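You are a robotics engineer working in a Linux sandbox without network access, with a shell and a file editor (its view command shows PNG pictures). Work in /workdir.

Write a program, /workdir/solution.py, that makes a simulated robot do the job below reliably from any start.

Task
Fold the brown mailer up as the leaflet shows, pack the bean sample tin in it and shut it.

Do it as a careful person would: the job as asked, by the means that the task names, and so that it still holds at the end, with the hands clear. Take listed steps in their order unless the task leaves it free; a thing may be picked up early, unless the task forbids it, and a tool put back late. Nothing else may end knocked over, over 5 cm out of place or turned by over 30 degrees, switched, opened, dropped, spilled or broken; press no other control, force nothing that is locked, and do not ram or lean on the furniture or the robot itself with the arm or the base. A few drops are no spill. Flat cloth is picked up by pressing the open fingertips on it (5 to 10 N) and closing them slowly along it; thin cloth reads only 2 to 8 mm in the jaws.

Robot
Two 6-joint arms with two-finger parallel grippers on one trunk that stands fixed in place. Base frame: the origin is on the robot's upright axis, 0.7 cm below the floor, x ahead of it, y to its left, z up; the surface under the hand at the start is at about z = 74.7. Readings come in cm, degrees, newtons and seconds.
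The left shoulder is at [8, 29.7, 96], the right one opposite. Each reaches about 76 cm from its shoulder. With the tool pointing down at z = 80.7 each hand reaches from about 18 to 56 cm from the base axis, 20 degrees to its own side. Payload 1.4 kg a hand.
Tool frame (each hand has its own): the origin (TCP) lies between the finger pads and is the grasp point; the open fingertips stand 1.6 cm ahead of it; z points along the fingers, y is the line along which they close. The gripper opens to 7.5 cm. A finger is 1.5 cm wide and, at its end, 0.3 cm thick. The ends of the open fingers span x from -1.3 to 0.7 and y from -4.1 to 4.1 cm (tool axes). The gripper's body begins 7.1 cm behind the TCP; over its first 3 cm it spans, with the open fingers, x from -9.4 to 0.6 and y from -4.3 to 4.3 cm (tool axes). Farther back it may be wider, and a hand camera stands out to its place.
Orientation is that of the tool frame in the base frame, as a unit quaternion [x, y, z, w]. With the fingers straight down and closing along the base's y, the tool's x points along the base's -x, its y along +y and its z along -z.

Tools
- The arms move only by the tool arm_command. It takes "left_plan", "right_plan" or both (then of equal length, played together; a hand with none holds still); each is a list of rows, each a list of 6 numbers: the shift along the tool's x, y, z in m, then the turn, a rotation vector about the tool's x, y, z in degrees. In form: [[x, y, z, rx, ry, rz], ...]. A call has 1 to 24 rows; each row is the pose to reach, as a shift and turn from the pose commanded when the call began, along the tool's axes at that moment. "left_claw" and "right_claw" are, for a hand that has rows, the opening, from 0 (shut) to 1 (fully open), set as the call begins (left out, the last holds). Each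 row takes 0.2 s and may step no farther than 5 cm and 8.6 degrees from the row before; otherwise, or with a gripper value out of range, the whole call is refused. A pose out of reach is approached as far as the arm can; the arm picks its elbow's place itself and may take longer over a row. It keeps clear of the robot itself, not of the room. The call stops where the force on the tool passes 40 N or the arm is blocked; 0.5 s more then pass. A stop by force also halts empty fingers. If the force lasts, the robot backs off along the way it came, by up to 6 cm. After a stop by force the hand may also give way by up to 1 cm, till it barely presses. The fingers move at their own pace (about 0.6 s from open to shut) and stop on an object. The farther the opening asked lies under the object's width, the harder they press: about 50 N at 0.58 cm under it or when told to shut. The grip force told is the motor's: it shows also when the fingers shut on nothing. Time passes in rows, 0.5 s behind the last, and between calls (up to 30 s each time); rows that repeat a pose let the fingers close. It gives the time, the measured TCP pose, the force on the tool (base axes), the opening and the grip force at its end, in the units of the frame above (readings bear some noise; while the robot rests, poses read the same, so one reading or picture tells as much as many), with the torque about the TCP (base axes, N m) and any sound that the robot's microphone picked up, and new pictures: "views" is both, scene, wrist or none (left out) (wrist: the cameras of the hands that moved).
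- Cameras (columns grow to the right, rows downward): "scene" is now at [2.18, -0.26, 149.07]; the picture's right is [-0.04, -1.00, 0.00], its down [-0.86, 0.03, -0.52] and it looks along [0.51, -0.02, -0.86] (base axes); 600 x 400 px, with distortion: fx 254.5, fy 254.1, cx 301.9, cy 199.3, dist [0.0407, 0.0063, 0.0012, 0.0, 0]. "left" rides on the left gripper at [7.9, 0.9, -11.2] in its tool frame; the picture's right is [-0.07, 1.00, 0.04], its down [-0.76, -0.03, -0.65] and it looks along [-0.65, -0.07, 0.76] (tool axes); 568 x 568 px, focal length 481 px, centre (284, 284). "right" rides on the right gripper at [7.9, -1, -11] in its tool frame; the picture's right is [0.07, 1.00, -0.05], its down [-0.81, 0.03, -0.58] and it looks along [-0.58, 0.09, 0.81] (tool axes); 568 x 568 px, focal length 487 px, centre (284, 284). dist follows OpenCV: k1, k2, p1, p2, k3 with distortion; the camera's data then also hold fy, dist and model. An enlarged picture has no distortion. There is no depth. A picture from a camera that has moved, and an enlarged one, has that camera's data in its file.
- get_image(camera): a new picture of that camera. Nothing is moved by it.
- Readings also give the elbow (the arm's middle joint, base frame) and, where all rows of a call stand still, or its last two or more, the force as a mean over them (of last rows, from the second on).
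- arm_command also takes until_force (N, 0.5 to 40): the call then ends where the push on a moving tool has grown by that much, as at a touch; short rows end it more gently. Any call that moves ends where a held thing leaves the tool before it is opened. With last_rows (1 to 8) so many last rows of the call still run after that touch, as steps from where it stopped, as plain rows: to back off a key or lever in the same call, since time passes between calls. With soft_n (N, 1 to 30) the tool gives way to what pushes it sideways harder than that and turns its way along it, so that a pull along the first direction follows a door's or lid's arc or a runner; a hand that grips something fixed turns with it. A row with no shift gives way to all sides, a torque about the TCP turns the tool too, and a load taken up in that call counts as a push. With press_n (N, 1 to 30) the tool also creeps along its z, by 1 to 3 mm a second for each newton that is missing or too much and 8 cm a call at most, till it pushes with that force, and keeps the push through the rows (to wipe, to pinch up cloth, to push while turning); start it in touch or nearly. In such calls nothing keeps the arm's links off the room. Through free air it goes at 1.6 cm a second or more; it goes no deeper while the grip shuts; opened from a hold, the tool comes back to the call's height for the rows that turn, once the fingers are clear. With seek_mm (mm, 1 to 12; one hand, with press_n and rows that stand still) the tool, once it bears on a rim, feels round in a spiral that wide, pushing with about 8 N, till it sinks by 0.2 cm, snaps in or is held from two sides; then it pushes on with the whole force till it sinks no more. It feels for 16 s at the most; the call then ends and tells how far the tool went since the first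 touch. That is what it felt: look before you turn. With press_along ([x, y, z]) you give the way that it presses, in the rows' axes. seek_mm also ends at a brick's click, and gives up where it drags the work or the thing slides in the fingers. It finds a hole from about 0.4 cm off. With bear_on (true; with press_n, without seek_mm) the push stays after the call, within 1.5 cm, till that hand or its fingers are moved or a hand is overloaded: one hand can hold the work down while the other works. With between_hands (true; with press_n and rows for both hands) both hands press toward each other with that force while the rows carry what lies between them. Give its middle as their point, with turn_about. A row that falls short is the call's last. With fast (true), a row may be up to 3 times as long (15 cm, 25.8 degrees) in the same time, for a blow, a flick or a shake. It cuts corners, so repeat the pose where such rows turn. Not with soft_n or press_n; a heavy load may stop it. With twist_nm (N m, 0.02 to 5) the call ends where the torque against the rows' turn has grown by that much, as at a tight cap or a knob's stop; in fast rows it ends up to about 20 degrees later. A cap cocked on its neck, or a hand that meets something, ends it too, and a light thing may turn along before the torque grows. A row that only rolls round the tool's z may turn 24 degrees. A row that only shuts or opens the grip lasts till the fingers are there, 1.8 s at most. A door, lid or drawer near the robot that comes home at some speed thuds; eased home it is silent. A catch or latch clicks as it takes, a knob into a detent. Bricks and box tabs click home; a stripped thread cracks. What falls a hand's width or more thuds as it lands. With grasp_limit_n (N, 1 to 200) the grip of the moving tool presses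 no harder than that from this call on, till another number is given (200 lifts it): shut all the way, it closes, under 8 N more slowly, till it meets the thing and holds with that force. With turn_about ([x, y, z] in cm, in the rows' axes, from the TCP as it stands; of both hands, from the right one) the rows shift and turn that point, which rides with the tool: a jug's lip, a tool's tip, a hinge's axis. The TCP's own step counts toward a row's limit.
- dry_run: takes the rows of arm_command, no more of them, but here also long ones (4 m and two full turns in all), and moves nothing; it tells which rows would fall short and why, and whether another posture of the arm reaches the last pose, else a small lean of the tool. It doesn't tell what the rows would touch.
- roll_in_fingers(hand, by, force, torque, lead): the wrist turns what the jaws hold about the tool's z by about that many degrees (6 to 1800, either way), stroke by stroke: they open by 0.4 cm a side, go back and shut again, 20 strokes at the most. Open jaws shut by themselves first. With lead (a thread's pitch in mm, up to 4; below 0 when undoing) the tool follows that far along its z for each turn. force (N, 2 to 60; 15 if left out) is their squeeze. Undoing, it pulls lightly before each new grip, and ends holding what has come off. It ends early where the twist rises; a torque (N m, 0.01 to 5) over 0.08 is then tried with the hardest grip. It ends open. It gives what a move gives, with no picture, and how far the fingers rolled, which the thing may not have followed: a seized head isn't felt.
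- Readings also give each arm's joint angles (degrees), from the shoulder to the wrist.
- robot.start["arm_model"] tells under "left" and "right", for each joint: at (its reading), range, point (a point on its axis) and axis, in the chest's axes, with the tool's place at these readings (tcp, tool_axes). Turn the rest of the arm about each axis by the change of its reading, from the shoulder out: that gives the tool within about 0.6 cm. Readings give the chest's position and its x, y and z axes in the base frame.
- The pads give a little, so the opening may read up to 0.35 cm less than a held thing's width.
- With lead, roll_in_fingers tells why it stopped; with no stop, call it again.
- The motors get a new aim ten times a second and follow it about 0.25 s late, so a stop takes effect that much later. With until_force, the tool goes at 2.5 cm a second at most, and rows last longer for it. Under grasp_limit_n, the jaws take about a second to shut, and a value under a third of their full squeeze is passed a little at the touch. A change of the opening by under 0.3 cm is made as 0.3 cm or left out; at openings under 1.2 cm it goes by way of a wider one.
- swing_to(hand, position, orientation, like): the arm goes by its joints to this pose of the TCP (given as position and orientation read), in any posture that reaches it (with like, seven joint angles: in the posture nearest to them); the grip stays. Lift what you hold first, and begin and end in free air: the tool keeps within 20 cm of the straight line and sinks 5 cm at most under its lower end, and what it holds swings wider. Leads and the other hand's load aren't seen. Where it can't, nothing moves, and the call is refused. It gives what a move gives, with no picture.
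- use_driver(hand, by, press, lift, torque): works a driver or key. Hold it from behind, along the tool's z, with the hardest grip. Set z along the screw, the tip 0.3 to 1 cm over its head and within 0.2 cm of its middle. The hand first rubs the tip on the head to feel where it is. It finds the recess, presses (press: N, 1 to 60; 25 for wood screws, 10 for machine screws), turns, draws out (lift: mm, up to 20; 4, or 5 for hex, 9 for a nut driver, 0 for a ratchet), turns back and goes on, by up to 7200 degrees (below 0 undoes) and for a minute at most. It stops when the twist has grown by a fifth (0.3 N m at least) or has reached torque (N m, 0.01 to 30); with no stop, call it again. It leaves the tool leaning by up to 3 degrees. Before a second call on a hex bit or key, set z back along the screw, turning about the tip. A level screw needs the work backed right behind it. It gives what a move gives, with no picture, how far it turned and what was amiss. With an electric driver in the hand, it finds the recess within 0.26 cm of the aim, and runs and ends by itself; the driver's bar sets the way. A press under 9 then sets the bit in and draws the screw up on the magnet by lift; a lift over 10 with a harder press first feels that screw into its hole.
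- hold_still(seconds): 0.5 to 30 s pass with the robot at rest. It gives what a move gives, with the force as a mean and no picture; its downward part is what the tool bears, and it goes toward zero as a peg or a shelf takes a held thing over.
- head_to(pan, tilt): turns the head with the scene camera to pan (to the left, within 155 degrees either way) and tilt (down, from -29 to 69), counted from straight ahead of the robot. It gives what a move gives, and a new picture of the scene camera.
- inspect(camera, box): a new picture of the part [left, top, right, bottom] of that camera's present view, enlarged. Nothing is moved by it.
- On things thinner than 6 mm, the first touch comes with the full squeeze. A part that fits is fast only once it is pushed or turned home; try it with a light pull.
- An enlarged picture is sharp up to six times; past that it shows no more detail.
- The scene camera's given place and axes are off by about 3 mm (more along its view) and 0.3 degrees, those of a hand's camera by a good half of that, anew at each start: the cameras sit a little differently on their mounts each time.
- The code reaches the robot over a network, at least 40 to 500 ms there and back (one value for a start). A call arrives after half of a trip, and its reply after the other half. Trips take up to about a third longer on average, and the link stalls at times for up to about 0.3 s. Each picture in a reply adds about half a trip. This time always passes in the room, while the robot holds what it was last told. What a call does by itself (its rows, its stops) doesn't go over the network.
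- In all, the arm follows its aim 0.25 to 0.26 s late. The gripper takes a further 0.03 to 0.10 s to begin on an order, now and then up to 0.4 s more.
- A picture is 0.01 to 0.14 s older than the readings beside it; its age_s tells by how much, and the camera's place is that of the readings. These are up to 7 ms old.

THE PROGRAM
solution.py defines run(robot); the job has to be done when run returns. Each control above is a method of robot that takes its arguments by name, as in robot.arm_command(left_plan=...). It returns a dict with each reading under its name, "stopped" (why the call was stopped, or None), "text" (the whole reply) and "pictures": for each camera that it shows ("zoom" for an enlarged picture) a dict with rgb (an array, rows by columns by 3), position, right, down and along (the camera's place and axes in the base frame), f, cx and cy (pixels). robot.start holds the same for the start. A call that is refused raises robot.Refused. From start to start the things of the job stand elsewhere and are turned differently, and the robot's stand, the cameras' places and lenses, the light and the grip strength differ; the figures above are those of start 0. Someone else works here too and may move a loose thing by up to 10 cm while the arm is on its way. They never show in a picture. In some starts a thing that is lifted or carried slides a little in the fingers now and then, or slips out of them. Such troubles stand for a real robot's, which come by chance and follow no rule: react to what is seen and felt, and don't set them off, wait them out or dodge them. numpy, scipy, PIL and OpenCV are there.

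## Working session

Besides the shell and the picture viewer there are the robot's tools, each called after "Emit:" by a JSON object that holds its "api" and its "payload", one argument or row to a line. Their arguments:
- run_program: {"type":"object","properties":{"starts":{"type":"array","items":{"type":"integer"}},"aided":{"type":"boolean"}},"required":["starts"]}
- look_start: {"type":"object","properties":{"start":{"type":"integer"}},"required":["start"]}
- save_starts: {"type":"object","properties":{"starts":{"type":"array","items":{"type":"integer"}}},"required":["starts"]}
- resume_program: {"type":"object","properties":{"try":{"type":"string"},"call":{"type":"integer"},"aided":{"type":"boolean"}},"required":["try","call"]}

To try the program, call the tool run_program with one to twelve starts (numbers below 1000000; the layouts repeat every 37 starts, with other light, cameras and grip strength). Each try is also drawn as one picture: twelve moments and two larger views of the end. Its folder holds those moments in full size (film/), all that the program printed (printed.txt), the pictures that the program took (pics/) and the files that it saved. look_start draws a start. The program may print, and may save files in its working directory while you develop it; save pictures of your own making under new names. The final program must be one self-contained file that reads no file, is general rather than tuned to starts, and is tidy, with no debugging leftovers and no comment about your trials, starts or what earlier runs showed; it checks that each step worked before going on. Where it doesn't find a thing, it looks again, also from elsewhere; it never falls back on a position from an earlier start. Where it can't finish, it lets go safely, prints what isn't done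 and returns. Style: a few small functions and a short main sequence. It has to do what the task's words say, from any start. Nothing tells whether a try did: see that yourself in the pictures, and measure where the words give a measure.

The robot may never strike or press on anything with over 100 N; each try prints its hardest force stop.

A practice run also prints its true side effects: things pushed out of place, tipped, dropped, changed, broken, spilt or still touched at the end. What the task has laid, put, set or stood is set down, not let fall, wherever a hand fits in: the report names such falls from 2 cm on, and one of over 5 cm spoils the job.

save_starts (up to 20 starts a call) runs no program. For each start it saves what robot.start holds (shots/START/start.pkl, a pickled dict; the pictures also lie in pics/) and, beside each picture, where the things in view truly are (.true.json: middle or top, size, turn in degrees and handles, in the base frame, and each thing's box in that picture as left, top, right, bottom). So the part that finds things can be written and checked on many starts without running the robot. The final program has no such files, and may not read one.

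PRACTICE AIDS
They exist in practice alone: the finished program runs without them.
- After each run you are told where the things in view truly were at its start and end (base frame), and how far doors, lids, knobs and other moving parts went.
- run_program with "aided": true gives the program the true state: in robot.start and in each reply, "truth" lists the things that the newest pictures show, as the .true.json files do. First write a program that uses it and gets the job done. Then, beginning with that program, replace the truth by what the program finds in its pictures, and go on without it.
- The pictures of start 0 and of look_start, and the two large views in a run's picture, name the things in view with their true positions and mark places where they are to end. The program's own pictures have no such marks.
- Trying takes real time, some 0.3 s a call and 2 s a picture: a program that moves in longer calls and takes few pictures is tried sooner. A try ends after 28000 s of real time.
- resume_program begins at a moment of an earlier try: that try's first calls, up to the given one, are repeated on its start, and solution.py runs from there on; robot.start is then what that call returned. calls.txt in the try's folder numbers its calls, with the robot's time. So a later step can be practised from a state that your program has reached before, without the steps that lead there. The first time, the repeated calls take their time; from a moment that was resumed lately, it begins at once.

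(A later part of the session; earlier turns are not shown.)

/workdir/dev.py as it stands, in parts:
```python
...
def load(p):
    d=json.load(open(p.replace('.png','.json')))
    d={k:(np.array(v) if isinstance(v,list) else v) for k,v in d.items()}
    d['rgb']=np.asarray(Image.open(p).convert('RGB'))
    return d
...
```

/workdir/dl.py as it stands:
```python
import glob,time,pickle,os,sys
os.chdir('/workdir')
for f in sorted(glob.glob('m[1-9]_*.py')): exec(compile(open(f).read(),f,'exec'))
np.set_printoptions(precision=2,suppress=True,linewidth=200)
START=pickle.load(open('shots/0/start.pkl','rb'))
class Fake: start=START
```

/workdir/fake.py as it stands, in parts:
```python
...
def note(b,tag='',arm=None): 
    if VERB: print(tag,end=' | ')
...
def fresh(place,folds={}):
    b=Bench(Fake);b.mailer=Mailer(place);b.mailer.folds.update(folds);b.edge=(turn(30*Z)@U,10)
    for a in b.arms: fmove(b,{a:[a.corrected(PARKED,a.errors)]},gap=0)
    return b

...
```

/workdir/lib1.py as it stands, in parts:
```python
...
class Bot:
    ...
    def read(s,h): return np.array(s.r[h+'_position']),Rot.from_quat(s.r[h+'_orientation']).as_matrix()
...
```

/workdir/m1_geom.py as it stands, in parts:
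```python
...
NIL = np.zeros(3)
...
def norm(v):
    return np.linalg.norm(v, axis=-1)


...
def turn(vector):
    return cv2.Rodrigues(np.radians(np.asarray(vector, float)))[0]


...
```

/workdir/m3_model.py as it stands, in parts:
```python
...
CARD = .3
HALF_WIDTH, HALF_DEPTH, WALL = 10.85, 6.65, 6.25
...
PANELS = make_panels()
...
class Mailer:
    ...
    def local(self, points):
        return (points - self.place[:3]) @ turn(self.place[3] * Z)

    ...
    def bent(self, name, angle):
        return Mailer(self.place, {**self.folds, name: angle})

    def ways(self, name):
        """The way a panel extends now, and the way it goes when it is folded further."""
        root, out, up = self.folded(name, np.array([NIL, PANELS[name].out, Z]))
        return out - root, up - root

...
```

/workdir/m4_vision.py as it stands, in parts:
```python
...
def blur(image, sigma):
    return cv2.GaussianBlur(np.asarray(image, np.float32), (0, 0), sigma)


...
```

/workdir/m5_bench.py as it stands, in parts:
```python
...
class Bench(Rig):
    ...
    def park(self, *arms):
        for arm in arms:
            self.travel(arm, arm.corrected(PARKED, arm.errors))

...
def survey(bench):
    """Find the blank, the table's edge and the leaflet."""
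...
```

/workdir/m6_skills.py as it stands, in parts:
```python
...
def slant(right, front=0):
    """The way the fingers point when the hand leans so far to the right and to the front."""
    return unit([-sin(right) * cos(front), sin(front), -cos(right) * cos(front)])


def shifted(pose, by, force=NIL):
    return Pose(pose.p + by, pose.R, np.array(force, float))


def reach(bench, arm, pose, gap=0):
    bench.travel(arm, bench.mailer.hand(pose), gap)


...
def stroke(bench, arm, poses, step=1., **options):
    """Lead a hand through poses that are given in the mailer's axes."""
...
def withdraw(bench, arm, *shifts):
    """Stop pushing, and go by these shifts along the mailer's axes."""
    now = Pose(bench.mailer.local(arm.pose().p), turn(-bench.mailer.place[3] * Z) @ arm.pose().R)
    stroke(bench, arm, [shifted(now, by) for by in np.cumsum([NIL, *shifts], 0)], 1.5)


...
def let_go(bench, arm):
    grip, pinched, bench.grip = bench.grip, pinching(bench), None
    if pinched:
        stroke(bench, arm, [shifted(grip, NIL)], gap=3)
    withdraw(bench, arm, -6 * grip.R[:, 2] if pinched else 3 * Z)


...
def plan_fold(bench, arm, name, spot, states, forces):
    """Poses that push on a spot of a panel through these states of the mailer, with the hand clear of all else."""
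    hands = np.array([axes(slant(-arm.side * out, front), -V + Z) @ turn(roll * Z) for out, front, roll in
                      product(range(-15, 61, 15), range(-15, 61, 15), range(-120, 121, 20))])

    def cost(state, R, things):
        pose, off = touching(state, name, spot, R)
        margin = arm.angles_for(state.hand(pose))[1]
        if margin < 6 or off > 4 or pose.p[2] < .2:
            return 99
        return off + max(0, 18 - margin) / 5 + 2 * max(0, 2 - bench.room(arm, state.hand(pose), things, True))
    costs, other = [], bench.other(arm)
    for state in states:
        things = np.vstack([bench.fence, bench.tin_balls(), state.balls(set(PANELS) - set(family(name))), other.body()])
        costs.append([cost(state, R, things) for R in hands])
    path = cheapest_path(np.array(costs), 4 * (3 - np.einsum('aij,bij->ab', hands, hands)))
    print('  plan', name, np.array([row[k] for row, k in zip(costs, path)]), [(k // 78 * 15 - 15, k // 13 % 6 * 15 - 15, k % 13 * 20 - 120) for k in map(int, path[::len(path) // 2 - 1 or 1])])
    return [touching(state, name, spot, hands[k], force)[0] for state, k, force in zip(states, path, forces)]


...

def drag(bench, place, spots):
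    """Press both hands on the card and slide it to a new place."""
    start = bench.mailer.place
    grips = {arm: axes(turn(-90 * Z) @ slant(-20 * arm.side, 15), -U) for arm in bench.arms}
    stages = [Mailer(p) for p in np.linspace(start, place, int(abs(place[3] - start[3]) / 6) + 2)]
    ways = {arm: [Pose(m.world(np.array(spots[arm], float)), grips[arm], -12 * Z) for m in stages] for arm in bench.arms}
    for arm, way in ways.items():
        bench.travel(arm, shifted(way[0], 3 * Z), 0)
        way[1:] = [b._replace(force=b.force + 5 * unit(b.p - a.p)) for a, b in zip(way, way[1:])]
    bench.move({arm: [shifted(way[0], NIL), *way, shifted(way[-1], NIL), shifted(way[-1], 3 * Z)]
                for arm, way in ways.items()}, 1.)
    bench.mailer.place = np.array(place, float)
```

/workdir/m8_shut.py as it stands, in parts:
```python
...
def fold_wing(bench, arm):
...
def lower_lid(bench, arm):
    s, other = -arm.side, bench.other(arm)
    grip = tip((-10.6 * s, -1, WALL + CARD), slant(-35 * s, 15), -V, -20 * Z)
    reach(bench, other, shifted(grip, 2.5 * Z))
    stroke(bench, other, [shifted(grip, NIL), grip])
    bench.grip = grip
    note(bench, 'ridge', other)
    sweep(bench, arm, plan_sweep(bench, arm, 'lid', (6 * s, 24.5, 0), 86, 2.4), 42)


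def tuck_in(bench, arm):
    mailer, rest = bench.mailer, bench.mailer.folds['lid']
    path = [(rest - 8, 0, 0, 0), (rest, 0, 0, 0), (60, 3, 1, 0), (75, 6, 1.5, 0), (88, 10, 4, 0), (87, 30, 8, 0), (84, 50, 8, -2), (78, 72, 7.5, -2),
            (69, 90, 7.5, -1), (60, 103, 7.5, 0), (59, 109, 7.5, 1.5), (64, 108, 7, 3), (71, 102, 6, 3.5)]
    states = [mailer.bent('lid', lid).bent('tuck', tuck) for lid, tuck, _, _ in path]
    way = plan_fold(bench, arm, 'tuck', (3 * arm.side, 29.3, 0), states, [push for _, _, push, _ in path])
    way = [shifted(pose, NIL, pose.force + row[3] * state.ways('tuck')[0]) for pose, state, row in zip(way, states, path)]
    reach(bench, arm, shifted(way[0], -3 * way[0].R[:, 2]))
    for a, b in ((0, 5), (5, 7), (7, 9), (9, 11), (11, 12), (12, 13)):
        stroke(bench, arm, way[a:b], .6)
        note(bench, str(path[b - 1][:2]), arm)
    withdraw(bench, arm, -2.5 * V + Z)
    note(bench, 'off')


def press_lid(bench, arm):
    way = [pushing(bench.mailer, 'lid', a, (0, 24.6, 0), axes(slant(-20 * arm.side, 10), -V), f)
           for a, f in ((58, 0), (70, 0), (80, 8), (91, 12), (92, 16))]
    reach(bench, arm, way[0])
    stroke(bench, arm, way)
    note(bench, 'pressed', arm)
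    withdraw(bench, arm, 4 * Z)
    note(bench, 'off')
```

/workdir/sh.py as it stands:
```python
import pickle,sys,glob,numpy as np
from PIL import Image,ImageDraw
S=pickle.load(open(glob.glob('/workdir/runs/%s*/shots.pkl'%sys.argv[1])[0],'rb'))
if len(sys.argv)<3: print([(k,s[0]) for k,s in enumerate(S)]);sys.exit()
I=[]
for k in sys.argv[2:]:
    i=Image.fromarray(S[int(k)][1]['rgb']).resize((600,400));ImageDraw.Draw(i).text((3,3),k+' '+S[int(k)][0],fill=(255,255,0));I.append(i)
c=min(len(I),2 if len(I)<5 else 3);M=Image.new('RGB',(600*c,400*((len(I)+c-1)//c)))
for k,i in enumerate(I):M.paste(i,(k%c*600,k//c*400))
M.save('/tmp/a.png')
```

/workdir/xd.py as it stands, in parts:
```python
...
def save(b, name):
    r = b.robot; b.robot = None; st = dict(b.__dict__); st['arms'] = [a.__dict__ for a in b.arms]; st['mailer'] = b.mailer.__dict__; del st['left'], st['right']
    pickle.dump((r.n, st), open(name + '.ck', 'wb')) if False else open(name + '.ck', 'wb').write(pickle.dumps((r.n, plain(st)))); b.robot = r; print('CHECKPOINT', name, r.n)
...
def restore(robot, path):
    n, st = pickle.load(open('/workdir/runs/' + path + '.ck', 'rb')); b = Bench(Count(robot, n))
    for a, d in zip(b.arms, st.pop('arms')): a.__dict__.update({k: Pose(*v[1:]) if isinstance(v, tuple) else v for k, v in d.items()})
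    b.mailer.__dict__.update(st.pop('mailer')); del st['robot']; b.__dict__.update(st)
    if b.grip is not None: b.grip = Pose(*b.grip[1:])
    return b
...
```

Emit:
{"api": "resume_program", "payload": {
  "try": "060_start3",
  "call": 356,
  "aided": true
}}

```text
start 3: the program ran to its end; ended at 948 s after 21 calls; force stops 0; side effects: none; picture: runs/062_start3/film.png
truly, at the start (base frame, cm): brown mailer middle [37.5, -1.5, 75.0], turned -86.0 degrees; bean sample tin middle [57.6, -26.7, 76.5], turned -24.0 degrees; brown mailer inside top [37.9, -1.5, 75.1], turned -86.0 degrees; brown mailer right inner wall middle [38.9, -22.4, 75.0], turned to 0.0 degrees (shut 90.0, open 0.0); brown mailer right wall top middle [38.6, -18.9, 75.0], turned to 0.0 degrees (shut 90.0, open 0.0); brown mailer right outer wall middle [38.4, -15.5, 75.0], turned to 0.0 degrees (shut 90.0, open 0.0); brown mailer right front ear middle [28.7, -15.6, 75.0], turned to -0.0 degrees (shut 90.0, open 0.0); brown mailer left front ear middle [26.9, 11.3, 75.0], turned to -0.0 degrees (shut 90.0, open 0.0); brown mailer front wall middle [27.7, -2.2, 75.0], turned to 0.0 degrees (shut 90.0, open 0.0); brown mailer right back ear middle [48.0, -14.3, 75.0], turned to 0.0 degrees (shut 90.0, open 0.0); brown mailer left outer wall middle [36.5, 12.5, 75.0], turned to 0.0 degrees (shut 90.0, open 0.0); brown mailer left wall top middle [36.3, 15.9, 75.0], turned to 0.0 degrees (shut 90.0, open 0.0); brown mailer left inner wall middle [36.1, 19.4, 75.0], turned to 0.0 degrees (shut 90.0, open 0.0); brown mailer left back ear middle [46.2, 12.6, 75.0], turned to 0.0 degrees (shut 90.0, open 0.0); brown mailer back wall middle [47.3, -0.8, 75.0],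 turned to -0.0 degrees (shut 90.0, open 0.0); brown mailer right lid wing middle [57.8, -12.2, 75.0], turned to 0.0 degrees (shut 90.0, open 0.0)
truly, at the end (base frame, cm): brown mailer middle [41.6, 2.5, 75.0], turned -93.0 degrees; bean sample tin middle [41.0, 3.2, 76.8], turned 87.0 degrees; brown mailer inside top [42.0, 2.5, 75.1], turned -93.0 degrees
truly, parts that move: brown mailer right inner wall turns from 90 (shut) to 0 (open) degrees: 0 at the start, 0 to 88.6 on the way, 88.6 at the end; brown mailer right wall top turns from 90 (shut) to 0 (open) degrees: 0 at the start, 0 to 90.8 on the way, 90.8 at the end; brown mailer right outer wall turns from 90 (shut) to 0 (open) degrees: 0 at the start, 0 to 89.6 on the way, 89.6 at the end; brown mailer right front ear turns from 90 (shut) to 0 (open) degrees: -0 at the start, -0 to -0 on the way, -0 at the end; brown mailer left front ear turns from 90 (shut) to 0 (open) degrees: -0 at the start, -0 to -0 on the way, -0 at the end; brown mailer front wall turns from 90 (shut) to 0 (open) degrees: 0 at the start, 0 to 89.3 on the way, 89 at the end; brown mailer right back ear turns from 90 (shut) to 0 (open) degrees: 0 at the start, 0 to 0 on the way, 0 at the end; brown mailer left outer wall turns from 90 (shut) to 0 (open) degrees: 0 at the start, 0 to 89.6 on the way, 89.6 at the end
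[ 56.9 -26.3  75.  159. ]
  tin 19.34432661406177 17
  gap 5.47 43.0
364 gripped r tip [28.2 17.2  0.9] err [ 0.1  0.1 -0.1] m29 
368 over 5.47 r tip [-0.5 -1.4  9. ] err [ 0.5 -0.4 -0.6] m40 
373 packed r tip [-0.9 -1.   9.7] err [ 0.1 -0.   0.1] m40 
377  
CHECKPOINT tin 377
```

```bash
cd /workdir
cat > t1.py <<'E'
exec(open('/workdir/fake.py').read())
BOX={n:90 for n in PANELS if n.split()[-1] in ('front','back','ear','outer','top','inner')}
for y in (3,14):
    b=fresh((41.5,y,75,-92),BOX);L,R=b.arms;b.edge=(turn(30*Z)@U,17)
    t=time.time();fold_wing(b,R);fold_wing(b,L);print(time.time()-t)
E
python3 t1.py
cat > x5.py <<'E'
def main(robot):
    b=restore(robot,'062_start3/tin');L,R=b.arms
    fold_wing(b,R);fold_wing(b,L);save(b,'wings');b.park(R);lower_lid(b,R);save(b,'lid')
E
./mk x5.py
```

```text
  plan right wing [0.9 0.6 0.4 0.3 0.2 0.2 0.2 0.1 0.1 0.1 0.1 0.1 0.4 2.2] [(60, 0, -40), (60, 0, -40), (60, 60, -80)]
  hold [-2.  -0.5] [ 0.2  0.4 -0.9] [ 0.1 -0.9 -0.4] -20.0 1.0
   ! [('fold_wing', 44)] r:right wing -0.8 (6/14 ball 44)
  short -0.00   ! [('fold_wing', 44)] r:right wing -0.8 (5/9 ball 46)
  plan left wing [1.2 0.9 0.5 0.4 0.3 0.2 0.2 0.2 0.1 0.1 0.1 0.  0.6 2.4] [(60, 0, 100), (60, 0, 100), (60, 45, 120)]
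  hold [ 2.  -0.5] [-0.2  0.4 -0.9] [ 0.4 -0.8 -0.5] -20.0 1.0
   ! [('fold_wing', 44)] LIMIT left 26/27 m3 [ -4.  59.  49.  85.  29. -73.]
   ! [('fold_wing', 44)] l:lid 0.5 (12/14 ball 32) l:tuck 0.6 (12/14 ball 36) l:left wing -0.6 (4/14 ball 48)
  short -0.00   ! [('fold_wing', 44)] l:lid 0.5 (0/9 ball 8) l:tuck 0.6 (0/9 ball 12) l:left wing -0.4 (6/9 ball 44)
7.40818452835083
  plan right wing [0.9 0.6 0.4 0.3 0.2 0.2 0.2 0.1 0.1 0.1 0.1 0.1 0.4 2.2] [(60, 0, -40), (60, 0, -40), (60, 60, -80)]
  hold [-2.  -0.5] [ 0.2  0.4 -0.9] [ 0.1 -0.9 -0.4] -20.0 1.0
   ! [('fold_wing', 44)] r:right wing -0.8 (6/14 ball 44)
  short -0.00   ! [('fold_wing', 44)] r:right wing -0.8 (5/9 ball 46)
  plan left wing [1.4 1.  0.6 0.4 0.3 0.3 0.2 0.2 0.1 0.1 0.1 0.1 0.4 2.2] [(60, 15, 40), (60, 15, 40), (60, 60, 100)]
  hold [ 4.  -0.5] [-0.3  0.2 -1. ] [ 1.   0.  -0.3] -20.0 1.0
   ! [('fold_wing', 44)] l:left wing -0.4 (8/14 ball 8)
  short -0.00   ! [('fold_wing', 44)] l:left wing -0.4 (5/9 ball 14)
7.046632766723633
```

Emit:
{"api": "resume_program", "payload": {
  "try": "062_start3",
  "call": 377,
  "aided": true
}}

```text
start 3: the program ran to its end; ended at 1108 s after 43 calls; force stops 0; side effects: roast box right side is still touched; picture: runs/063_start3/film.png
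truly, at the start (base frame, cm): brown mailer middle [37.5, -1.5, 75.0], turned -86.0 degrees; bean sample tin middle [57.6, -26.7, 76.5], turned -24.0 degrees; brown mailer inside top [37.9, -1.5, 75.1], turned -86.0 degrees; brown mailer right inner wall middle [38.9, -22.4, 75.0], turned to 0.0 degrees (shut 90.0, open 0.0); brown mailer right wall top middle [38.6, -18.9, 75.0], turned to 0.0 degrees (shut 90.0, open 0.0); brown mailer right outer wall middle [38.4, -15.5, 75.0], turned to 0.0 degrees (shut 90.0, open 0.0); brown mailer right front ear middle [28.7, -15.6, 75.0], turned to -0.0 degrees (shut 90.0, open 0.0); brown mailer left front ear middle [26.9, 11.3, 75.0], turned to -0.0 degrees (shut 90.0, open 0.0); brown mailer front wall middle [27.7, -2.2, 75.0], turned to 0.0 degrees (shut 90.0, open 0.0); brown mailer right back ear middle [48.0, -14.3, 75.0], turned to 0.0 degrees (shut 90.0, open 0.0); brown mailer left outer wall middle [36.5, 12.5, 75.0], turned to 0.0 degrees (shut 90.0, open 0.0); brown mailer left wall top middle [36.3, 15.9, 75.0], turned to 0.0 degrees (shut 90.0, open 0.0); brown mailer left inner wall middle [36.1, 19.4, 75.0], turned to 0.0 degrees (shut 90.0, open 0.0); brown mailer left back ear middle [46.2, 12.6, 75.0], turned to 0.0 degrees (shut 90.0, open 0.0); brown mailer back wall middle [47.3, -0.8, 75.0], turned to -0.0 degrees (shut 90.0, open 0.0); brown mailer right lid wing middle [57.8, -12.2, 75.0], turned to 0.0 degrees (shut 90.0, open 0.0)
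truly, at the end (base frame, cm): brown mailer middle [27.9, 10.1, 75.0], turned -125.0 degrees; bean sample tin middle [27.8, 10.0, 76.8], turned 56.0 degrees; brown mailer inside top [28.2, 9.8, 75.1], turned -125.0 degrees; brown mailer left outer wall middle [34.1, 19.0, 78.2], turned to 89.6 degrees (shut 90.0, open 0.0); brown mailer left inner wall middle [33.7, 18.4, 78.2], turned to 89.0 degrees (shut 90.0, open 0.0); brown mailer left wall top middle [33.9, 18.7, 81.3], turned to 90.3 degrees (shut 90.0, open 0.0); brown mailer right lid wing middle [25.1, 0.0, 87.7], turned to 86.3 degrees (shut 90.0, open 0.0); brown mailer left lid wing middle [36.4, 16.1, 87.7], turned to 87.7 degrees (shut 90.0, open 0.0); brown mailer tuck flap middle [31.9, 7.2, 97.0], turned to -0.4 degrees (shut 90.0, open 0.0); brown mailer back wall middle [33.3, 6.3, 78.2], turned to 91.1 degrees (shut 90.0, open 0.0); brown mailer lid middle [32.7, 6.7, 87.8], turned to 4.7 degrees (shut 90.0, open 0.0); brown mailer right wall top middle [21.8, 1.5, 81.3], turned to 90.6 degrees (shut 90.0, open 0.0); brown mailer front wall middle [22.4, 13.9, 78.1], turned to 89.5 degrees (shut 90.0, open 0.0); brown mailer right outer wall middle [21.7, 1.2, 78.2], turned to 89.6 degrees (shut 90.0, open 0.0); leaflet middle [78.0, 28.9, 88.1], turned -69.0 degrees
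truly, parts that move: brown mailer right inner wall turns from 90 (shut) to 0 (open) degrees: 0 at the start, 0 to 88.8 on the way, 88.8 at the end; brown mailer right wall top turns from 90 (shut) to 0 (open) degrees: 0 at the start, 0 to 90.8 on the way, 90.6 at the end; brown mailer right outer wall turns from 90 (shut) to 0 (open) degrees: 0 at the start, 0 to 89.6 on the way, 89.6 at the end; brown mailer right front ear turns from 90 (shut) to 0 (open) degrees: -0 at the start, -0 to -0 on the way, -0 at the end; brown mailer left front ear turns from 90 (shut) to 0 (open) degrees: -0 at the start, -0 to -0 on the way, -0 at the end; brown mailer front wall turns from 90 (shut) to 0 (open) degrees: 0 at the start, 0 to 89.5 on the way, 89.5 at the end; brown mailer right back ear turns from 90 (shut) to 0 (open) degrees: 0 at the start, 0 to 0 on the way, 0 at the end; brown mailer left outer wall turns from 90 (shut) to 0 (open) degrees: 0 at the start, 0 to 90.4 on the way, 89.6 at the end
  plan right wing [0.9 0.6 0.4 0.3 0.3 0.2 0.2 0.2 0.2 0.1 0.1 0.1 0.8 2.5] [(60, 0, -40), (60, 15, -40), (60, 60, -80)]
  hold [-2.  -0.5] [ 0.2  0.4 -0.9] [ 0.1 -0.9 -0.4] -20.0 1.0
  short -0.61388 top r tip [ 5.9  7.1 13.2] err [0.2 0.8 1. ] m32 Rwing=163 lid=-8 back=87 
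390 swept Rwing=87 back=89 lid=-2 
  plan left wing [1.5 1.1 0.7 0.5 0.4 0.3 0.2 0.1 0.2 0.1 0.1 0.  0.  0.7 2.4] [(60, 0, 120), (60, 0, 120), (60, 45, 120)]
  hold [ 2.  -0.5] [-0.2  0.4 -0.9] [ 0.4 -0.8 -0.5] -20.0 1.0
  short -0.41404 top l tip [-6.   6.8 12.5] err [-0.3  0.5  0.3] m38 Lwing=167 lid=-6 back=87 
406 swept Lwing=88 back=89 lid=-2 
CHECKPOINT wings 407
413 ridge l tip [-10.6  -1.6   6.3] err [-0.  -0.6 -0.2] m56 
  plan lid [1.  0.7 0.5 0.3 0.2 0.2 0.1 0.1 0.4] [(60, 0, -40), (60, -15, -40), (30, -15, -40)]
  short -0.53418 top r tip [ 6.5 -4.6  7.1] err [ 0.5  0.2 -0.5] m37 MOVED [ -8.6   0.9   0.  -30.5] tilt 0 lid=5 back=91 
420 swept MOVED [-5.   6.7  0.  -2. ] tilt 0 
CHECKPOINT lid 420
```

```bash
cd /workdir
python3 - <<'E'
s=open('m8_shut.py').read()
s=s.replace("(-10.6 * s, -1, WALL + CARD), slant(-35 * s, 15), -V, -20 * Z)","(-10.6 * s, 1, WALL + CARD), slant(-35 * s, 10), -V, -25 * Z)")
s=s.replace("(6 * s, 24.5, 0), 86, 2.4)","(-1 * s, 24.5, 0), 86, 2.4)")
open('m8_shut.py','w').write(s)
E
cat > t1.py <<'E'
exec(open('/workdir/fake.py').read())
BOX={n:90 for n in PANELS if n.split()[-1] in ('front','back','ear','outer','top','inner','wing')}
for y in (3,14):
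    b=fresh((41.5,y,75,-92),BOX);L,R=b.arms;b.edge=(turn(30*Z)@U,17);IGNORE|={'lid','tuck','left wing','right wing'}
    t=time.time();lower_lid(b,R);tuck_in(b,R);press_lid(b,R);print(time.time()-t)
E
python3 t1.py
cat > x5.py <<'E'
def main(robot):
    b=restore(robot,'063_start3/wings');L,R=b.arms
    b.park(R);lower_lid(b,R);save(b,'lid');tuck_in(b,R);save(b,'tuck');press_lid(b,R);let_go(b,L);note(b);b.park(L,R);note(b)
E
./mk x5.py
```

```text
  plan lid [1.8 1.  0.7 0.4 0.3 0.2 0.1 0.2 1. ] [(60, 0, -100), (60, -15, -100), (45, -15, -100)]
  short 0.00  plan tuck [0.5 0.4 0.2 0.1 0.  0.  0.9 2.7 1.7 0.2 0.4 0.7 3.6] [(15, 15, -120), (0, 30, -100), (0, 45, -100)]
3.634558916091919
  plan lid [3.3 2.  0.8 0.6 0.3 0.3 0.2 0.1 1.1] [(60, 15, -120), (60, 0, -120), (45, -15, -120)]
  short -0.00  plan tuck [0.6 0.5 0.3 0.2 0.1 0.  0.9 2.7 1.7 0.4 0.1 1.7 4.4] [(45, 15, -120), (15, 30, -120), (15, 60, 120)]
   ! [('tuck_in', 69)] MOUNT 1.4
3.1401376724243164
```

Emit:
{"api": "resume_program", "payload": {
  "try": "063_start3",
  "call": 407,
  "aided": true
}}

```text
start 3: the program ran to its end; ended at 1168 s after 41 calls; force stops 0; side effects: none; picture: runs/064_start3/film.png
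truly, at the start (base frame, cm): brown mailer middle [37.5, -1.5, 75.0], turned -86.0 degrees; bean sample tin middle [57.6, -26.7, 76.5], turned -24.0 degrees; brown mailer inside top [37.9, -1.5, 75.1], turned -86.0 degrees; brown mailer right inner wall middle [38.9, -22.4, 75.0], turned to 0.0 degrees (shut 90.0, open 0.0); brown mailer right wall top middle [38.6, -18.9, 75.0], turned to 0.0 degrees (shut 90.0, open 0.0); brown mailer right outer wall middle [38.4, -15.5, 75.0], turned to 0.0 degrees (shut 90.0, open 0.0); brown mailer right front ear middle [28.7, -15.6, 75.0], turned to -0.0 degrees (shut 90.0, open 0.0); brown mailer left front ear middle [26.9, 11.3, 75.0], turned to -0.0 degrees (shut 90.0, open 0.0); brown mailer front wall middle [27.7, -2.2, 75.0], turned to 0.0 degrees (shut 90.0, open 0.0); brown mailer right back ear middle [48.0, -14.3, 75.0], turned to 0.0 degrees (shut 90.0, open 0.0); brown mailer left outer wall middle [36.5, 12.5, 75.0], turned to 0.0 degrees (shut 90.0, open 0.0); brown mailer left wall top middle [36.3, 15.9, 75.0], turned to 0.0 degrees (shut 90.0, open 0.0); brown mailer left inner wall middle [36.1, 19.4, 75.0], turned to 0.0 degrees (shut 90.0, open 0.0); brown mailer left back ear middle [46.2, 12.6, 75.0], turned to 0.0 degrees (shut 90.0, open 0.0); brown mailer back wall middle [47.3, -0.8, 75.0], turned to -0.0 degrees (shut 90.0, open 0.0); brown mailer right lid wing middle [57.8, -12.2, 75.0], turned to 0.0 degrees (shut 90.0, open 0.0)
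truly, at the end (base frame, cm): brown mailer middle [42.0, 2.4, 75.0], turned -90.0 degrees; bean sample tin middle [41.5, 3.0, 76.8], turned 89.0 degrees
truly, parts that move: brown mailer right inner wall turns from 90 (shut) to 0 (open) degrees: 0 at the start, 0 to 88.7 on the way, 88.7 at the end; brown mailer right wall top turns from 90 (shut) to 0 (open) degrees: 0 at the start, 0 to 90.7 on the way, 90.6 at the end; brown mailer right outer wall turns from 90 (shut) to 0 (open) degrees: 0 at the start, 0 to 89.6 on the way, 89.6 at the end; brown mailer right front ear turns from 90 (shut) to 0 (open) degrees: -0 at the start, -0 to -0 on the way, -0 at the end; brown mailer left front ear turns from 90 (shut) to 0 (open) degrees: -0 at the start, -0 to -0 on the way, -0 at the end; brown mailer front wall turns from 90 (shut) to 0 (open) degrees: 0 at the start, 0 to 91.2 on the way, 90.6 at the end; brown mailer right back ear turns from 90 (shut) to 0 (open) degrees: 0 at the start, 0 to 0 on the way, 0 at the end; brown mailer left outer wall turns from 90 (shut) to 0 (open) degrees: 0 at the start, 0 to 89.6 on the way, 89.6 at the end
413 ridge l tip [-10.7   0.4   6.1] err [-0.1 -0.6 -0.4] m54 
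  plan lid [1.4 0.9 0.6 0.3 0.2 0.2 0.2 0.2 0.5] [(60, 0, -80), (60, -15, -80), (45, -15, -80)]
  short -0.56418 top r tip [-0.5 -5.   7.2] err [ 0.5 -0.2 -0.6] m42 lid=87 tuck=1 Rwing=89 back=91 
420 swept lid=49 
CHECKPOINT lid 420
  plan tuck [0.4 0.3 0.2 0.1 0.  0.  0.5 2.5 2.3 0.1 0.1 1.3 4.2] [(15, 15, -100), (15, 30, -120), (0, 60, 100)]
424 (88, 10) r tip [-2.5 -9.8  6.2] err [ 0.5  0.  -0.1] m58 tuck=9 lid=88 
426 (84, 50) r tip [-2.4 -9.   4.6] err [ 0.6 -0.1 -0.6] m45 tuck=39 
428 (69, 90) r tip [-2.1 -4.9  8.4] err [0.9 2.1 0.8] m46 MOVED [0.1 0.  0.  0.9] tilt 0 tuck=18 lid=81 
430 (59, 109) r tip [-2.2 -3.8  9.9] err [0.8 1.7 0.4] m32 lid=74 
432 (64, 108) r tip [-2.1 -4.3  8.1] err [ 0.9  1.6 -0.4] m32 lid=82 
434 (71, 102) r tip [-2.  -4.7  7. ] err [1.  1.7 0. ] m31 lid=88 
436 off lid=80 
CHECKPOINT tuck 436
439 pressed r tip [ 1.6 -6.5  6.2] err [ 1.6 -1.3  0.3] m63 MOVED [ 0.4 -0.   0.   1.7] tilt 0 tuck=13 lid=88 
441 off lid=70 
443  
448
```

```bash
cd /workdir && python3 sh.py 064 2 3 4 5 6 12
```

```text
(no output)
```

View /tmp/a.png

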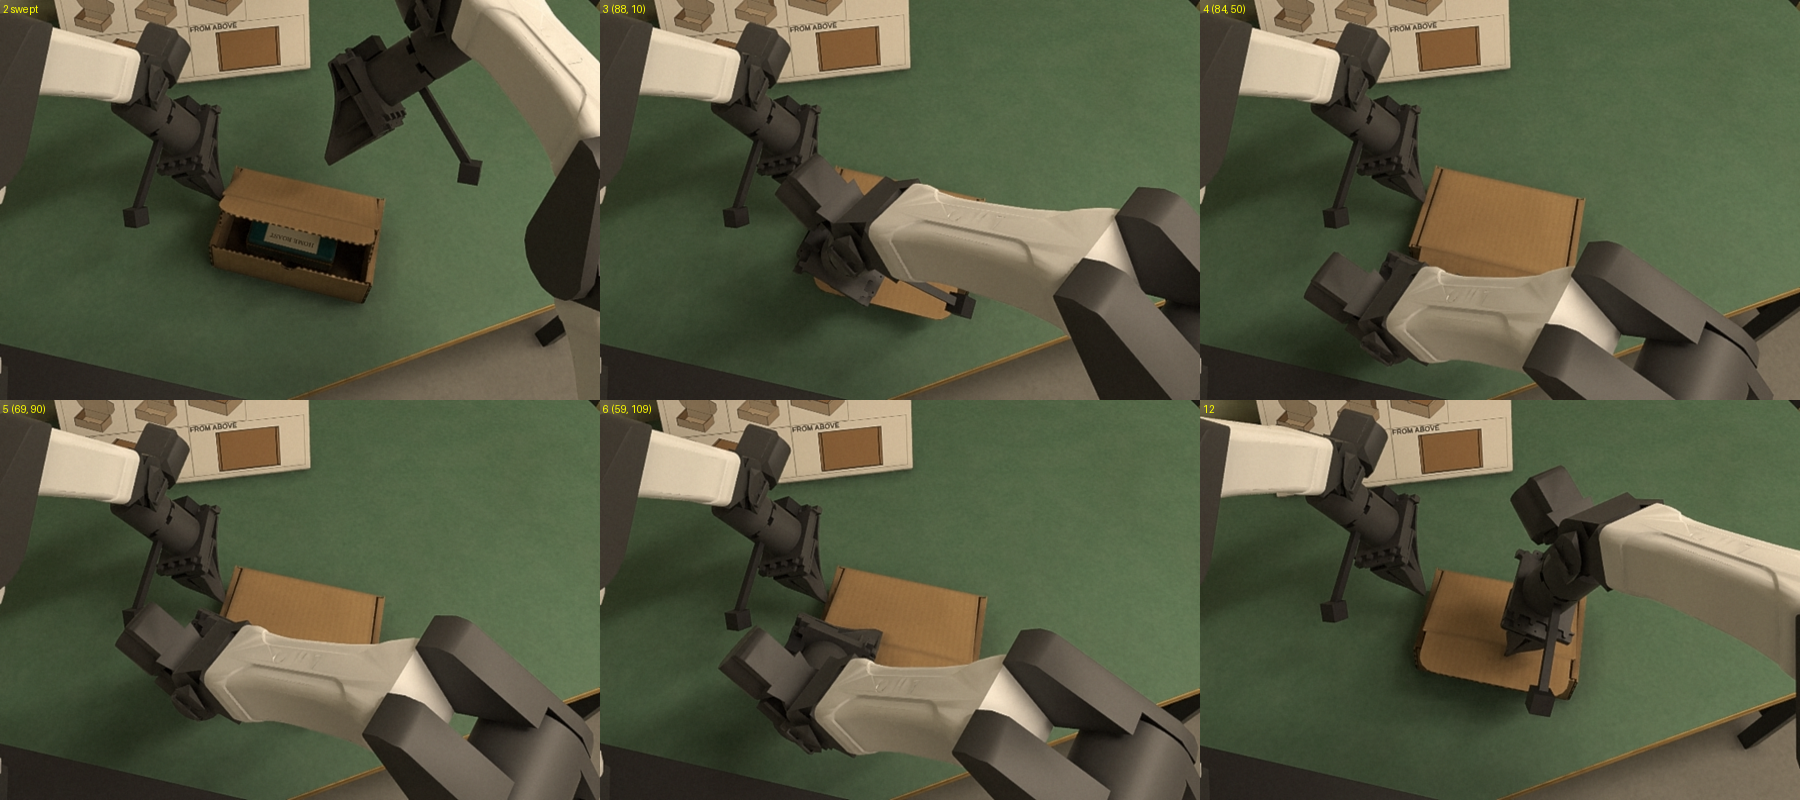

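```bash
cd /workdir && python3 - <<'E'
s=open('m6_skills.py').read()
s=s.replace("4 * (3 - np.einsum('aij,bij->ab', hands, hands)))","4 * np.expm1(3 - np.einsum('aij,bij->ab', hands, hands)))")
s=s.replace('''def drag(bench''','''def follow(bench, arm, way):
    """Go through poses one by one, and push harder or softer wherever the fingers trail or run ahead."""
    extra = NIL
    for pose in way:
        for _ in range(4):
            stroke(bench, arm, [shifted(pose, NIL, pose.force + extra)], .5)
            miss = (pose.p - bench.mailer.local(arm.pose().p)) * (V + Z)
            extra = np.clip(extra + np.clip(miss, -1, 1), -3, 3)
            if norm(miss) < .5:
                break
        note(bench, 'follow %s' % extra, arm)


def drag(bench''')
open('m6_skills.py','w').write(s)
s=open('m8_shut.py').read()
a=s.index('def tuck_in');b=s.index('def press_lid')
s=s[:a]+'''def tuck_in(bench, arm):
    mailer, rest, tuck = bench.mailer, bench.mailer.folds['lid'], bench.mailer.folds['tuck']
    path = [(rest - 8, tuck, 0, 0), (rest, tuck, 0, 0), (rest / 2 + 43, tuck, 1.5, 0), (87, tuck + 10, 4, 0), (87, max(35, tuck + 10), 7, 0), (85, 58, 8, 0), (81, 75, 8, -1),
            (76, 85, 7, -2), (69, 94, 6.5, -2), (60, 104, 6, -2), (57, 114, 6, -1), (63, 114, 6, 1), (69, 113, 6, 2.5)]
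    states = [mailer.bent('lid', lid).bent('tuck', tuck) for lid, tuck, _, _ in path]
    way = plan_fold(bench, arm, 'tuck', (3 * arm.side, 30.4, 0), states, [push for _, _, push, _ in path])
    way = [shifted(pose, NIL, pose.force + row[3] * state.ways('tuck')[0]) for pose, state, row in zip(way, states, path)]
    reach(bench, arm, shifted(way[0], -3 * way[0].R[:, 2]))
    stroke(bench, arm, way[:4], .6)
    follow(bench, arm, way[4:])
    withdraw(bench, arm, -2.5 * V + Z)
    note(bench, 'off')


'''+s[b:]
open('m8_shut.py','w').write(s)
E
python3 t1.py
cat > x5.py <<'E'
def main(robot):
    b=restore(robot,'064_start3/lid');L,R=b.arms
    tuck_in(b,R);save(b,'tuck');press_lid(b,R);let_go(b,L);note(b);b.park(L,R);note(b)
E
./mk x5.py
```

```text
  plan lid [1.8 1.  0.7 0.4 0.3 0.2 0.1 0.2 1. ] [(60, 0, -100), (60, -15, -100), (45, -15, -100)]
  short 0.00  plan tuck [0.7 0.5 0.3 0.1 0.  0.2 1.8 2.9 3.6 0.9 0.3 2.3 4.7] [(15, 30, -120), (0, 30, -80), (0, 45, -80)]
3.224195957183838
  plan lid [3.3 2.  0.8 0.6 0.3 0.3 0.2 0.1 1.1] [(60, 15, -120), (60, 0, -120), (45, -15, -120)]
  short -0.00  plan tuck [0.6 0.5 0.3 0.1 0.  0.3 1.9 3.1 3.7 1.  0.5 2.4 4.6] [(45, 15, -120), (15, 30, -120), (15, 60, 120)]
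   ! [('tuck_in', 68)] MOUNT 1.0
2.800086259841919
```

Emit:
{"api": "resume_program", "payload": {
  "try": "064_start3",
  "call": 420,
  "aided": true
}}

```text
start 3: the program ran to its end; ended at 1187 s after 46 calls; force stops 0; side effects: none; picture: runs/065_start3/film.png
truly, at the start (base frame, cm): brown mailer middle [37.5, -1.5, 75.0], turned -86.0 degrees; bean sample tin middle [57.6, -26.7, 76.5], turned -24.0 degrees; brown mailer inside top [37.9, -1.5, 75.1], turned -86.0 degrees; brown mailer right inner wall middle [38.9, -22.4, 75.0], turned to 0.0 degrees (shut 90.0, open 0.0); brown mailer right wall top middle [38.6, -18.9, 75.0], turned to 0.0 degrees (shut 90.0, open 0.0); brown mailer right outer wall middle [38.4, -15.5, 75.0], turned to 0.0 degrees (shut 90.0, open 0.0); brown mailer right front ear middle [28.7, -15.6, 75.0], turned to -0.0 degrees (shut 90.0, open 0.0); brown mailer left front ear middle [26.9, 11.3, 75.0], turned to -0.0 degrees (shut 90.0, open 0.0); brown mailer front wall middle [27.7, -2.2, 75.0], turned to 0.0 degrees (shut 90.0, open 0.0); brown mailer right back ear middle [48.0, -14.3, 75.0], turned to 0.0 degrees (shut 90.0, open 0.0); brown mailer left outer wall middle [36.5, 12.5, 75.0], turned to 0.0 degrees (shut 90.0, open 0.0); brown mailer left wall top middle [36.3, 15.9, 75.0], turned to 0.0 degrees (shut 90.0, open 0.0); brown mailer left inner wall middle [36.1, 19.4, 75.0], turned to 0.0 degrees (shut 90.0, open 0.0); brown mailer left back ear middle [46.2, 12.6, 75.0], turned to 0.0 degrees (shut 90.0, open 0.0); brown mailer back wall middle [47.3, -0.8, 75.0], turned to -0.0 degrees (shut 90.0, open 0.0); brown mailer right lid wing middle [57.8, -12.2, 75.0], turned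 to 0.0 degrees (shut 90.0, open 0.0)
truly, at the end (base frame, cm): brown mailer middle [41.9, 2.5, 75.0], turned -91.0 degrees; bean sample tin middle [41.3, 3.0, 76.8], turned 88.0 degrees
truly, parts that move: brown mailer right inner wall turns from 90 (shut) to 0 (open) degrees: 0 at the start, 0 to 88.7 on the way, 88.7 at the end; brown mailer right wall top turns from 90 (shut) to 0 (open) degrees: 0 at the start, 0 to 90.7 on the way, 90.6 at the end; brown mailer right outer wall turns from 90 (shut) to 0 (open) degrees: 0 at the start, 0 to 89.6 on the way, 89.6 at the end; brown mailer right front ear turns from 90 (shut) to 0 (open) degrees: -0 at the start, -0 to 89.6 on the way, 89.6 at the end; brown mailer left front ear turns from 90 (shut) to 0 (open) degrees: -0 at the start, -0 to -0 on the way, -0 at the end; brown mailer front wall turns from 90 (shut) to 0 (open) degrees: 0 at the start, 0 to 91.2 on the way, 89.2 at the end; brown mailer right back ear turns from 90 (shut) to 0 (open) degrees: 0 at the start, 0 to 89.6 on the way, 89.6 at the end; brown mailer left outer wall turns from 90 (shut) to 0 (open) degrees: 0 at the start, 0 to 89.6 on the way, 89.6 at the end
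  plan tuck [0.4 0.3 0.2 0.  0.  0.2 1.8 2.9 3.9 1.4 0.4 2.8 5. ] [(15, 15, -100), (0, 30, -80), (0, 45, -80)]
428 follow [ 0.  -0.5  2.1] r tip [ -2.5 -10.2   4. ] err [ 0.5  0.2 -0.5] m50 tuck=36 lid=87 Rback ear=90 
432 follow [0.  0.9 2.8] r tip [-2.3 -9.7  3.5] err [ 0.7 -0.4 -0.2] m51 tuck=46 
437 follow [ 0.  -2.5  1.3] r tip [-2.2 -7.4  4.5] err [0.8 0.9 0.4] m45 MOVED [0.3 0.  0.  1.7] tilt 0 tuck=72 lid=84 back=87 
442 follow [ 0.  -3.  -1.1] r tip [-2.4 -7.4  5.7] err [0.6 0.4 0.6] m46 tuck=78 lid=79 
444 follow [ 0.  -2.8 -0.7] r tip [-2.4 -7.4  6.2] err [ 0.6 -0.2 -0.3] m46 lid=76 
446 follow [ 0.  -2.7 -0.8] r tip [-2.4 -6.4  8.4] err [ 0.6 -0.1  0.1] m47 tuck=91 lid=65 
448 follow [ 0.  -2.3 -0.7] r tip [-2.4 -5.9  8.7] err [ 0.6 -0.4 -0.1] m47 tuck=99 
450 follow [ 0.  -2.1 -0.3] r tip [-2.7 -5.8  7.1] err [ 0.3 -0.1 -0.4] m47 tuck=102 lid=72 
452 follow [ 0.  -2.2 -0.4] r tip [-2.7 -5.8  6.3] err [0.3 0.  0.1] m47 lid=75 
454 off tuck=99 
CHECKPOINT tuck 454
457 pressed r tip [ 1.8 -6.7  6.1] err [ 1.8 -1.9 -0.4] m61 tuck=90 lid=90 back=91 
459 off 
461  
466
```

View /workdir/runs/065_start3/film.png

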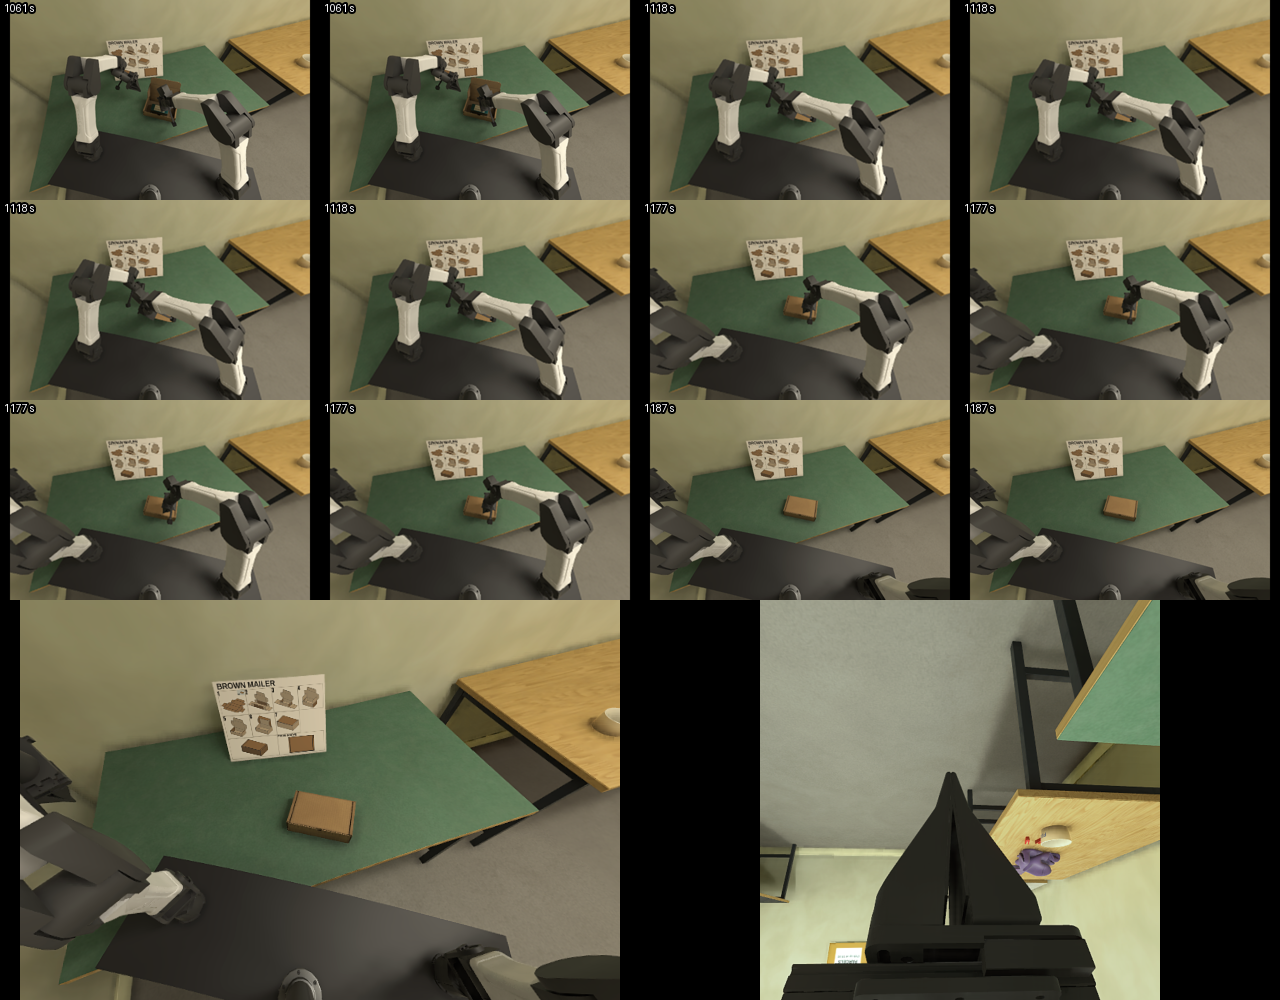

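```bash
cd /workdir
python3 - <<'E'
import pickle,glob
for f in sorted(glob.glob('runs/*/shots.pkl')):
    S=pickle.load(open(f,'rb'))
    if f[5:8] in ('054','055','060','063','064','065','062'): print(f[5:8],[(k,s[0][:7],s[2] is not None and 1 or 0) for k,s in enumerate(S)])
print(S[0][1]['rgb'].shape,S[0][1].keys(),S[0][1]['f'])
E
python3 - <<'E'
import pickle,numpy as np
from PIL import Image
a=pickle.load(open('/workdir/runs/055_start3/shots.pkl','rb'))
b=pickle.load(open('/workdir/runs/054_start3/shots.pkl','rb'))
ims=[[s for s in a if s[0]=='swept'][1][1]['rgb'],[s for s in b if s[0]=='swept'][1][1]['rgb']]
Image.fromarray(np.hstack(ims)).save('/tmp/a.png')
E
```

```text
054 [(0, '', 1), (1, '135', 1), (2, 'release', 1), (3, 'top', 1), (4, 'swept', 1), (5, 'top', 1), (6, 'swept', 1), (7, 'pinched', 1), (8, 'top', 1), (9, 'swept', 1), (10, 'top', 1), (11, 'swept', 1), (12, 'pried', 1), (13, 'under', 1), (14, 'top', 1), (15, 'raised', 1), (16, 'up', 1), (17, '25', 1), (18, '55', 1), (19, '85', 1), (20, 'down 2.', 1), (21, 'down 2.', 1), (22, 'shut 1.', 1), (23, 'shut 1.', 1), (24, 'shut 0.', 1), (25, 'off', 1)]
055 [(0, 'seat', 1), (1, 'off', 1), (2, 'top', 1), (3, 'swept', 1), (4, 'top', 1), (5, 'swept', 1), (6, 'pried', 1), (7, 'under', 1), (8, 'top', 1), (9, 'raised', 1), (10, '25', 1), (11, '55', 1), (12, '80', 1), (13, 'down 2.', 1), (14, 'shut 0.', 1), (15, 'off', 1)]
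060 [(0, 'top', 1), (1, 'swept', 1), (2, 'pried', 1), (3, 'under', 1), (4, 'top', 1), (5, 'raised', 1), (6, '25', 1), (7, '55', 1), (8, '80', 1), (9, 'down 2.', 1), (10, 'shut 0.', 1), (11, 'off', 1), (12, 'seat', 1), (13, 'off', 1), (14, 'box', 1)]
062 [(0, 'gripped', 1), (1, 'over 5.', 1), (2, 'packed', 1), (3, '', 1)]
063 [(0, 'top', 1), (1, 'swept', 1), (2, 'top', 1), (3, 'swept', 1), (4, 'ridge', 1), (5, 'top', 1), (6, 'swept', 1)]
064 [(0, 'ridge', 1), (1, 'top', 1), (2, 'swept', 1), (3, '(88, 10', 1), (4, '(84, 50', 1), (5, '(69, 90', 1), (6, '(59, 10', 1), (7, '(64, 10', 1), (8, '(71, 10', 1), (9, 'off', 1), (10, 'pressed', 1), (11, 'off', 1), (12, '', 1), (13, '', 1)]
065 [(0, 'follow ', 1), (1, 'follow ', 1), (2, 'follow ', 1), (3, 'follow ', 1), (4, 'follow ', 1), (5, 'follow ', 1), (6, 'follow ', 1), (7, 'follow ', 1), (8, 'follow ', 1), (9, 'off', 1), (10, 'pressed', 1), (11, 'off', 1), (12, '', 1), (13, '', 1)]
(396, 600, 3) dict_keys(['position', 'right', 'down', 'along', 'f', 'cx', 'cy', 'age_s', 'rgb']) 567.4
```

View /tmp/a.png

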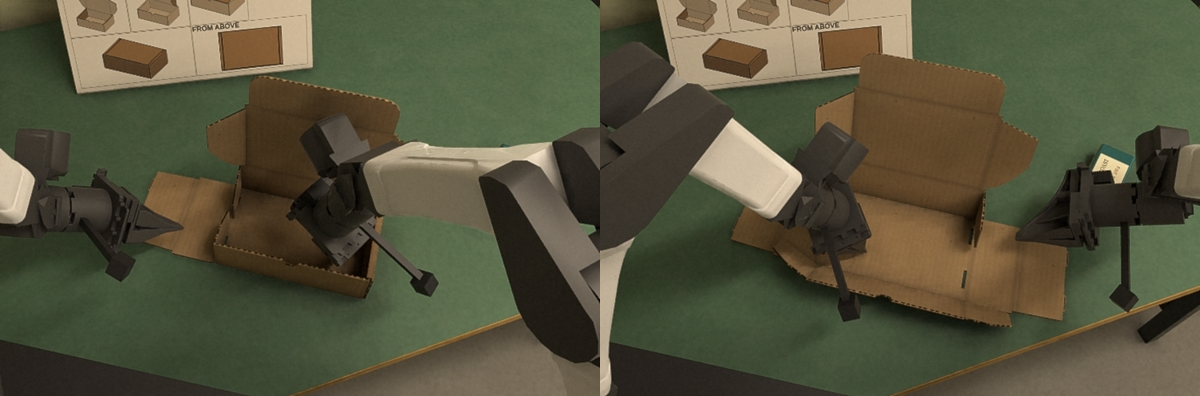

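```bash
cd /workdir && ls runs/011_start2; python3 - <<'E'
exec(open('dl.py').read())
from PIL import Image
a=pickle.load(open('runs/054_start3/shots.pkl','rb'));c=pickle.load(open('runs/064_start3/shots.pkl','rb'))
ims=[a[6][1]['rgb'],c[2][1]['rgb']]
for s in (2,8,13):
    d=pickle.load(open(f'runs/011_start{s}/survey.pkl','rb'))
    if s==2: print(type(d),[type(x) for x in d] if not isinstance(d,dict) else d.keys())
    z=sorted(glob.glob(f'runs/011_start{s}/pics/*zoom*.png'))[0]
    ims.append(np.array(Image.open(z).convert('RGB')))
rows=[]
for im in ims:
    im=cv2.resize(im,(600,400));l=np.log(blur(im,1.2)+4)
    f=[(l[...,0]-l[...,1]+.4)/.9,(l[...,0]-l[...,2]+.2)/1.4]
    rows.append(np.vstack([im]+[cv2.applyColorMap(np.uint8(np.clip(x,0,1)*255),cv2.COLORMAP_TURBO)[...,::-1] for x in f]))
Image.fromarray(np.hstack(rows)).resize((2000,800)).save('/tmp/a.png')
E
```

```text
calls.txt
film
film.png
pics
printed.txt
solution.py
survey.pkl
<class 'dict'> dict_keys(['wide', 'truth', 'zoom', 'tin'])
```

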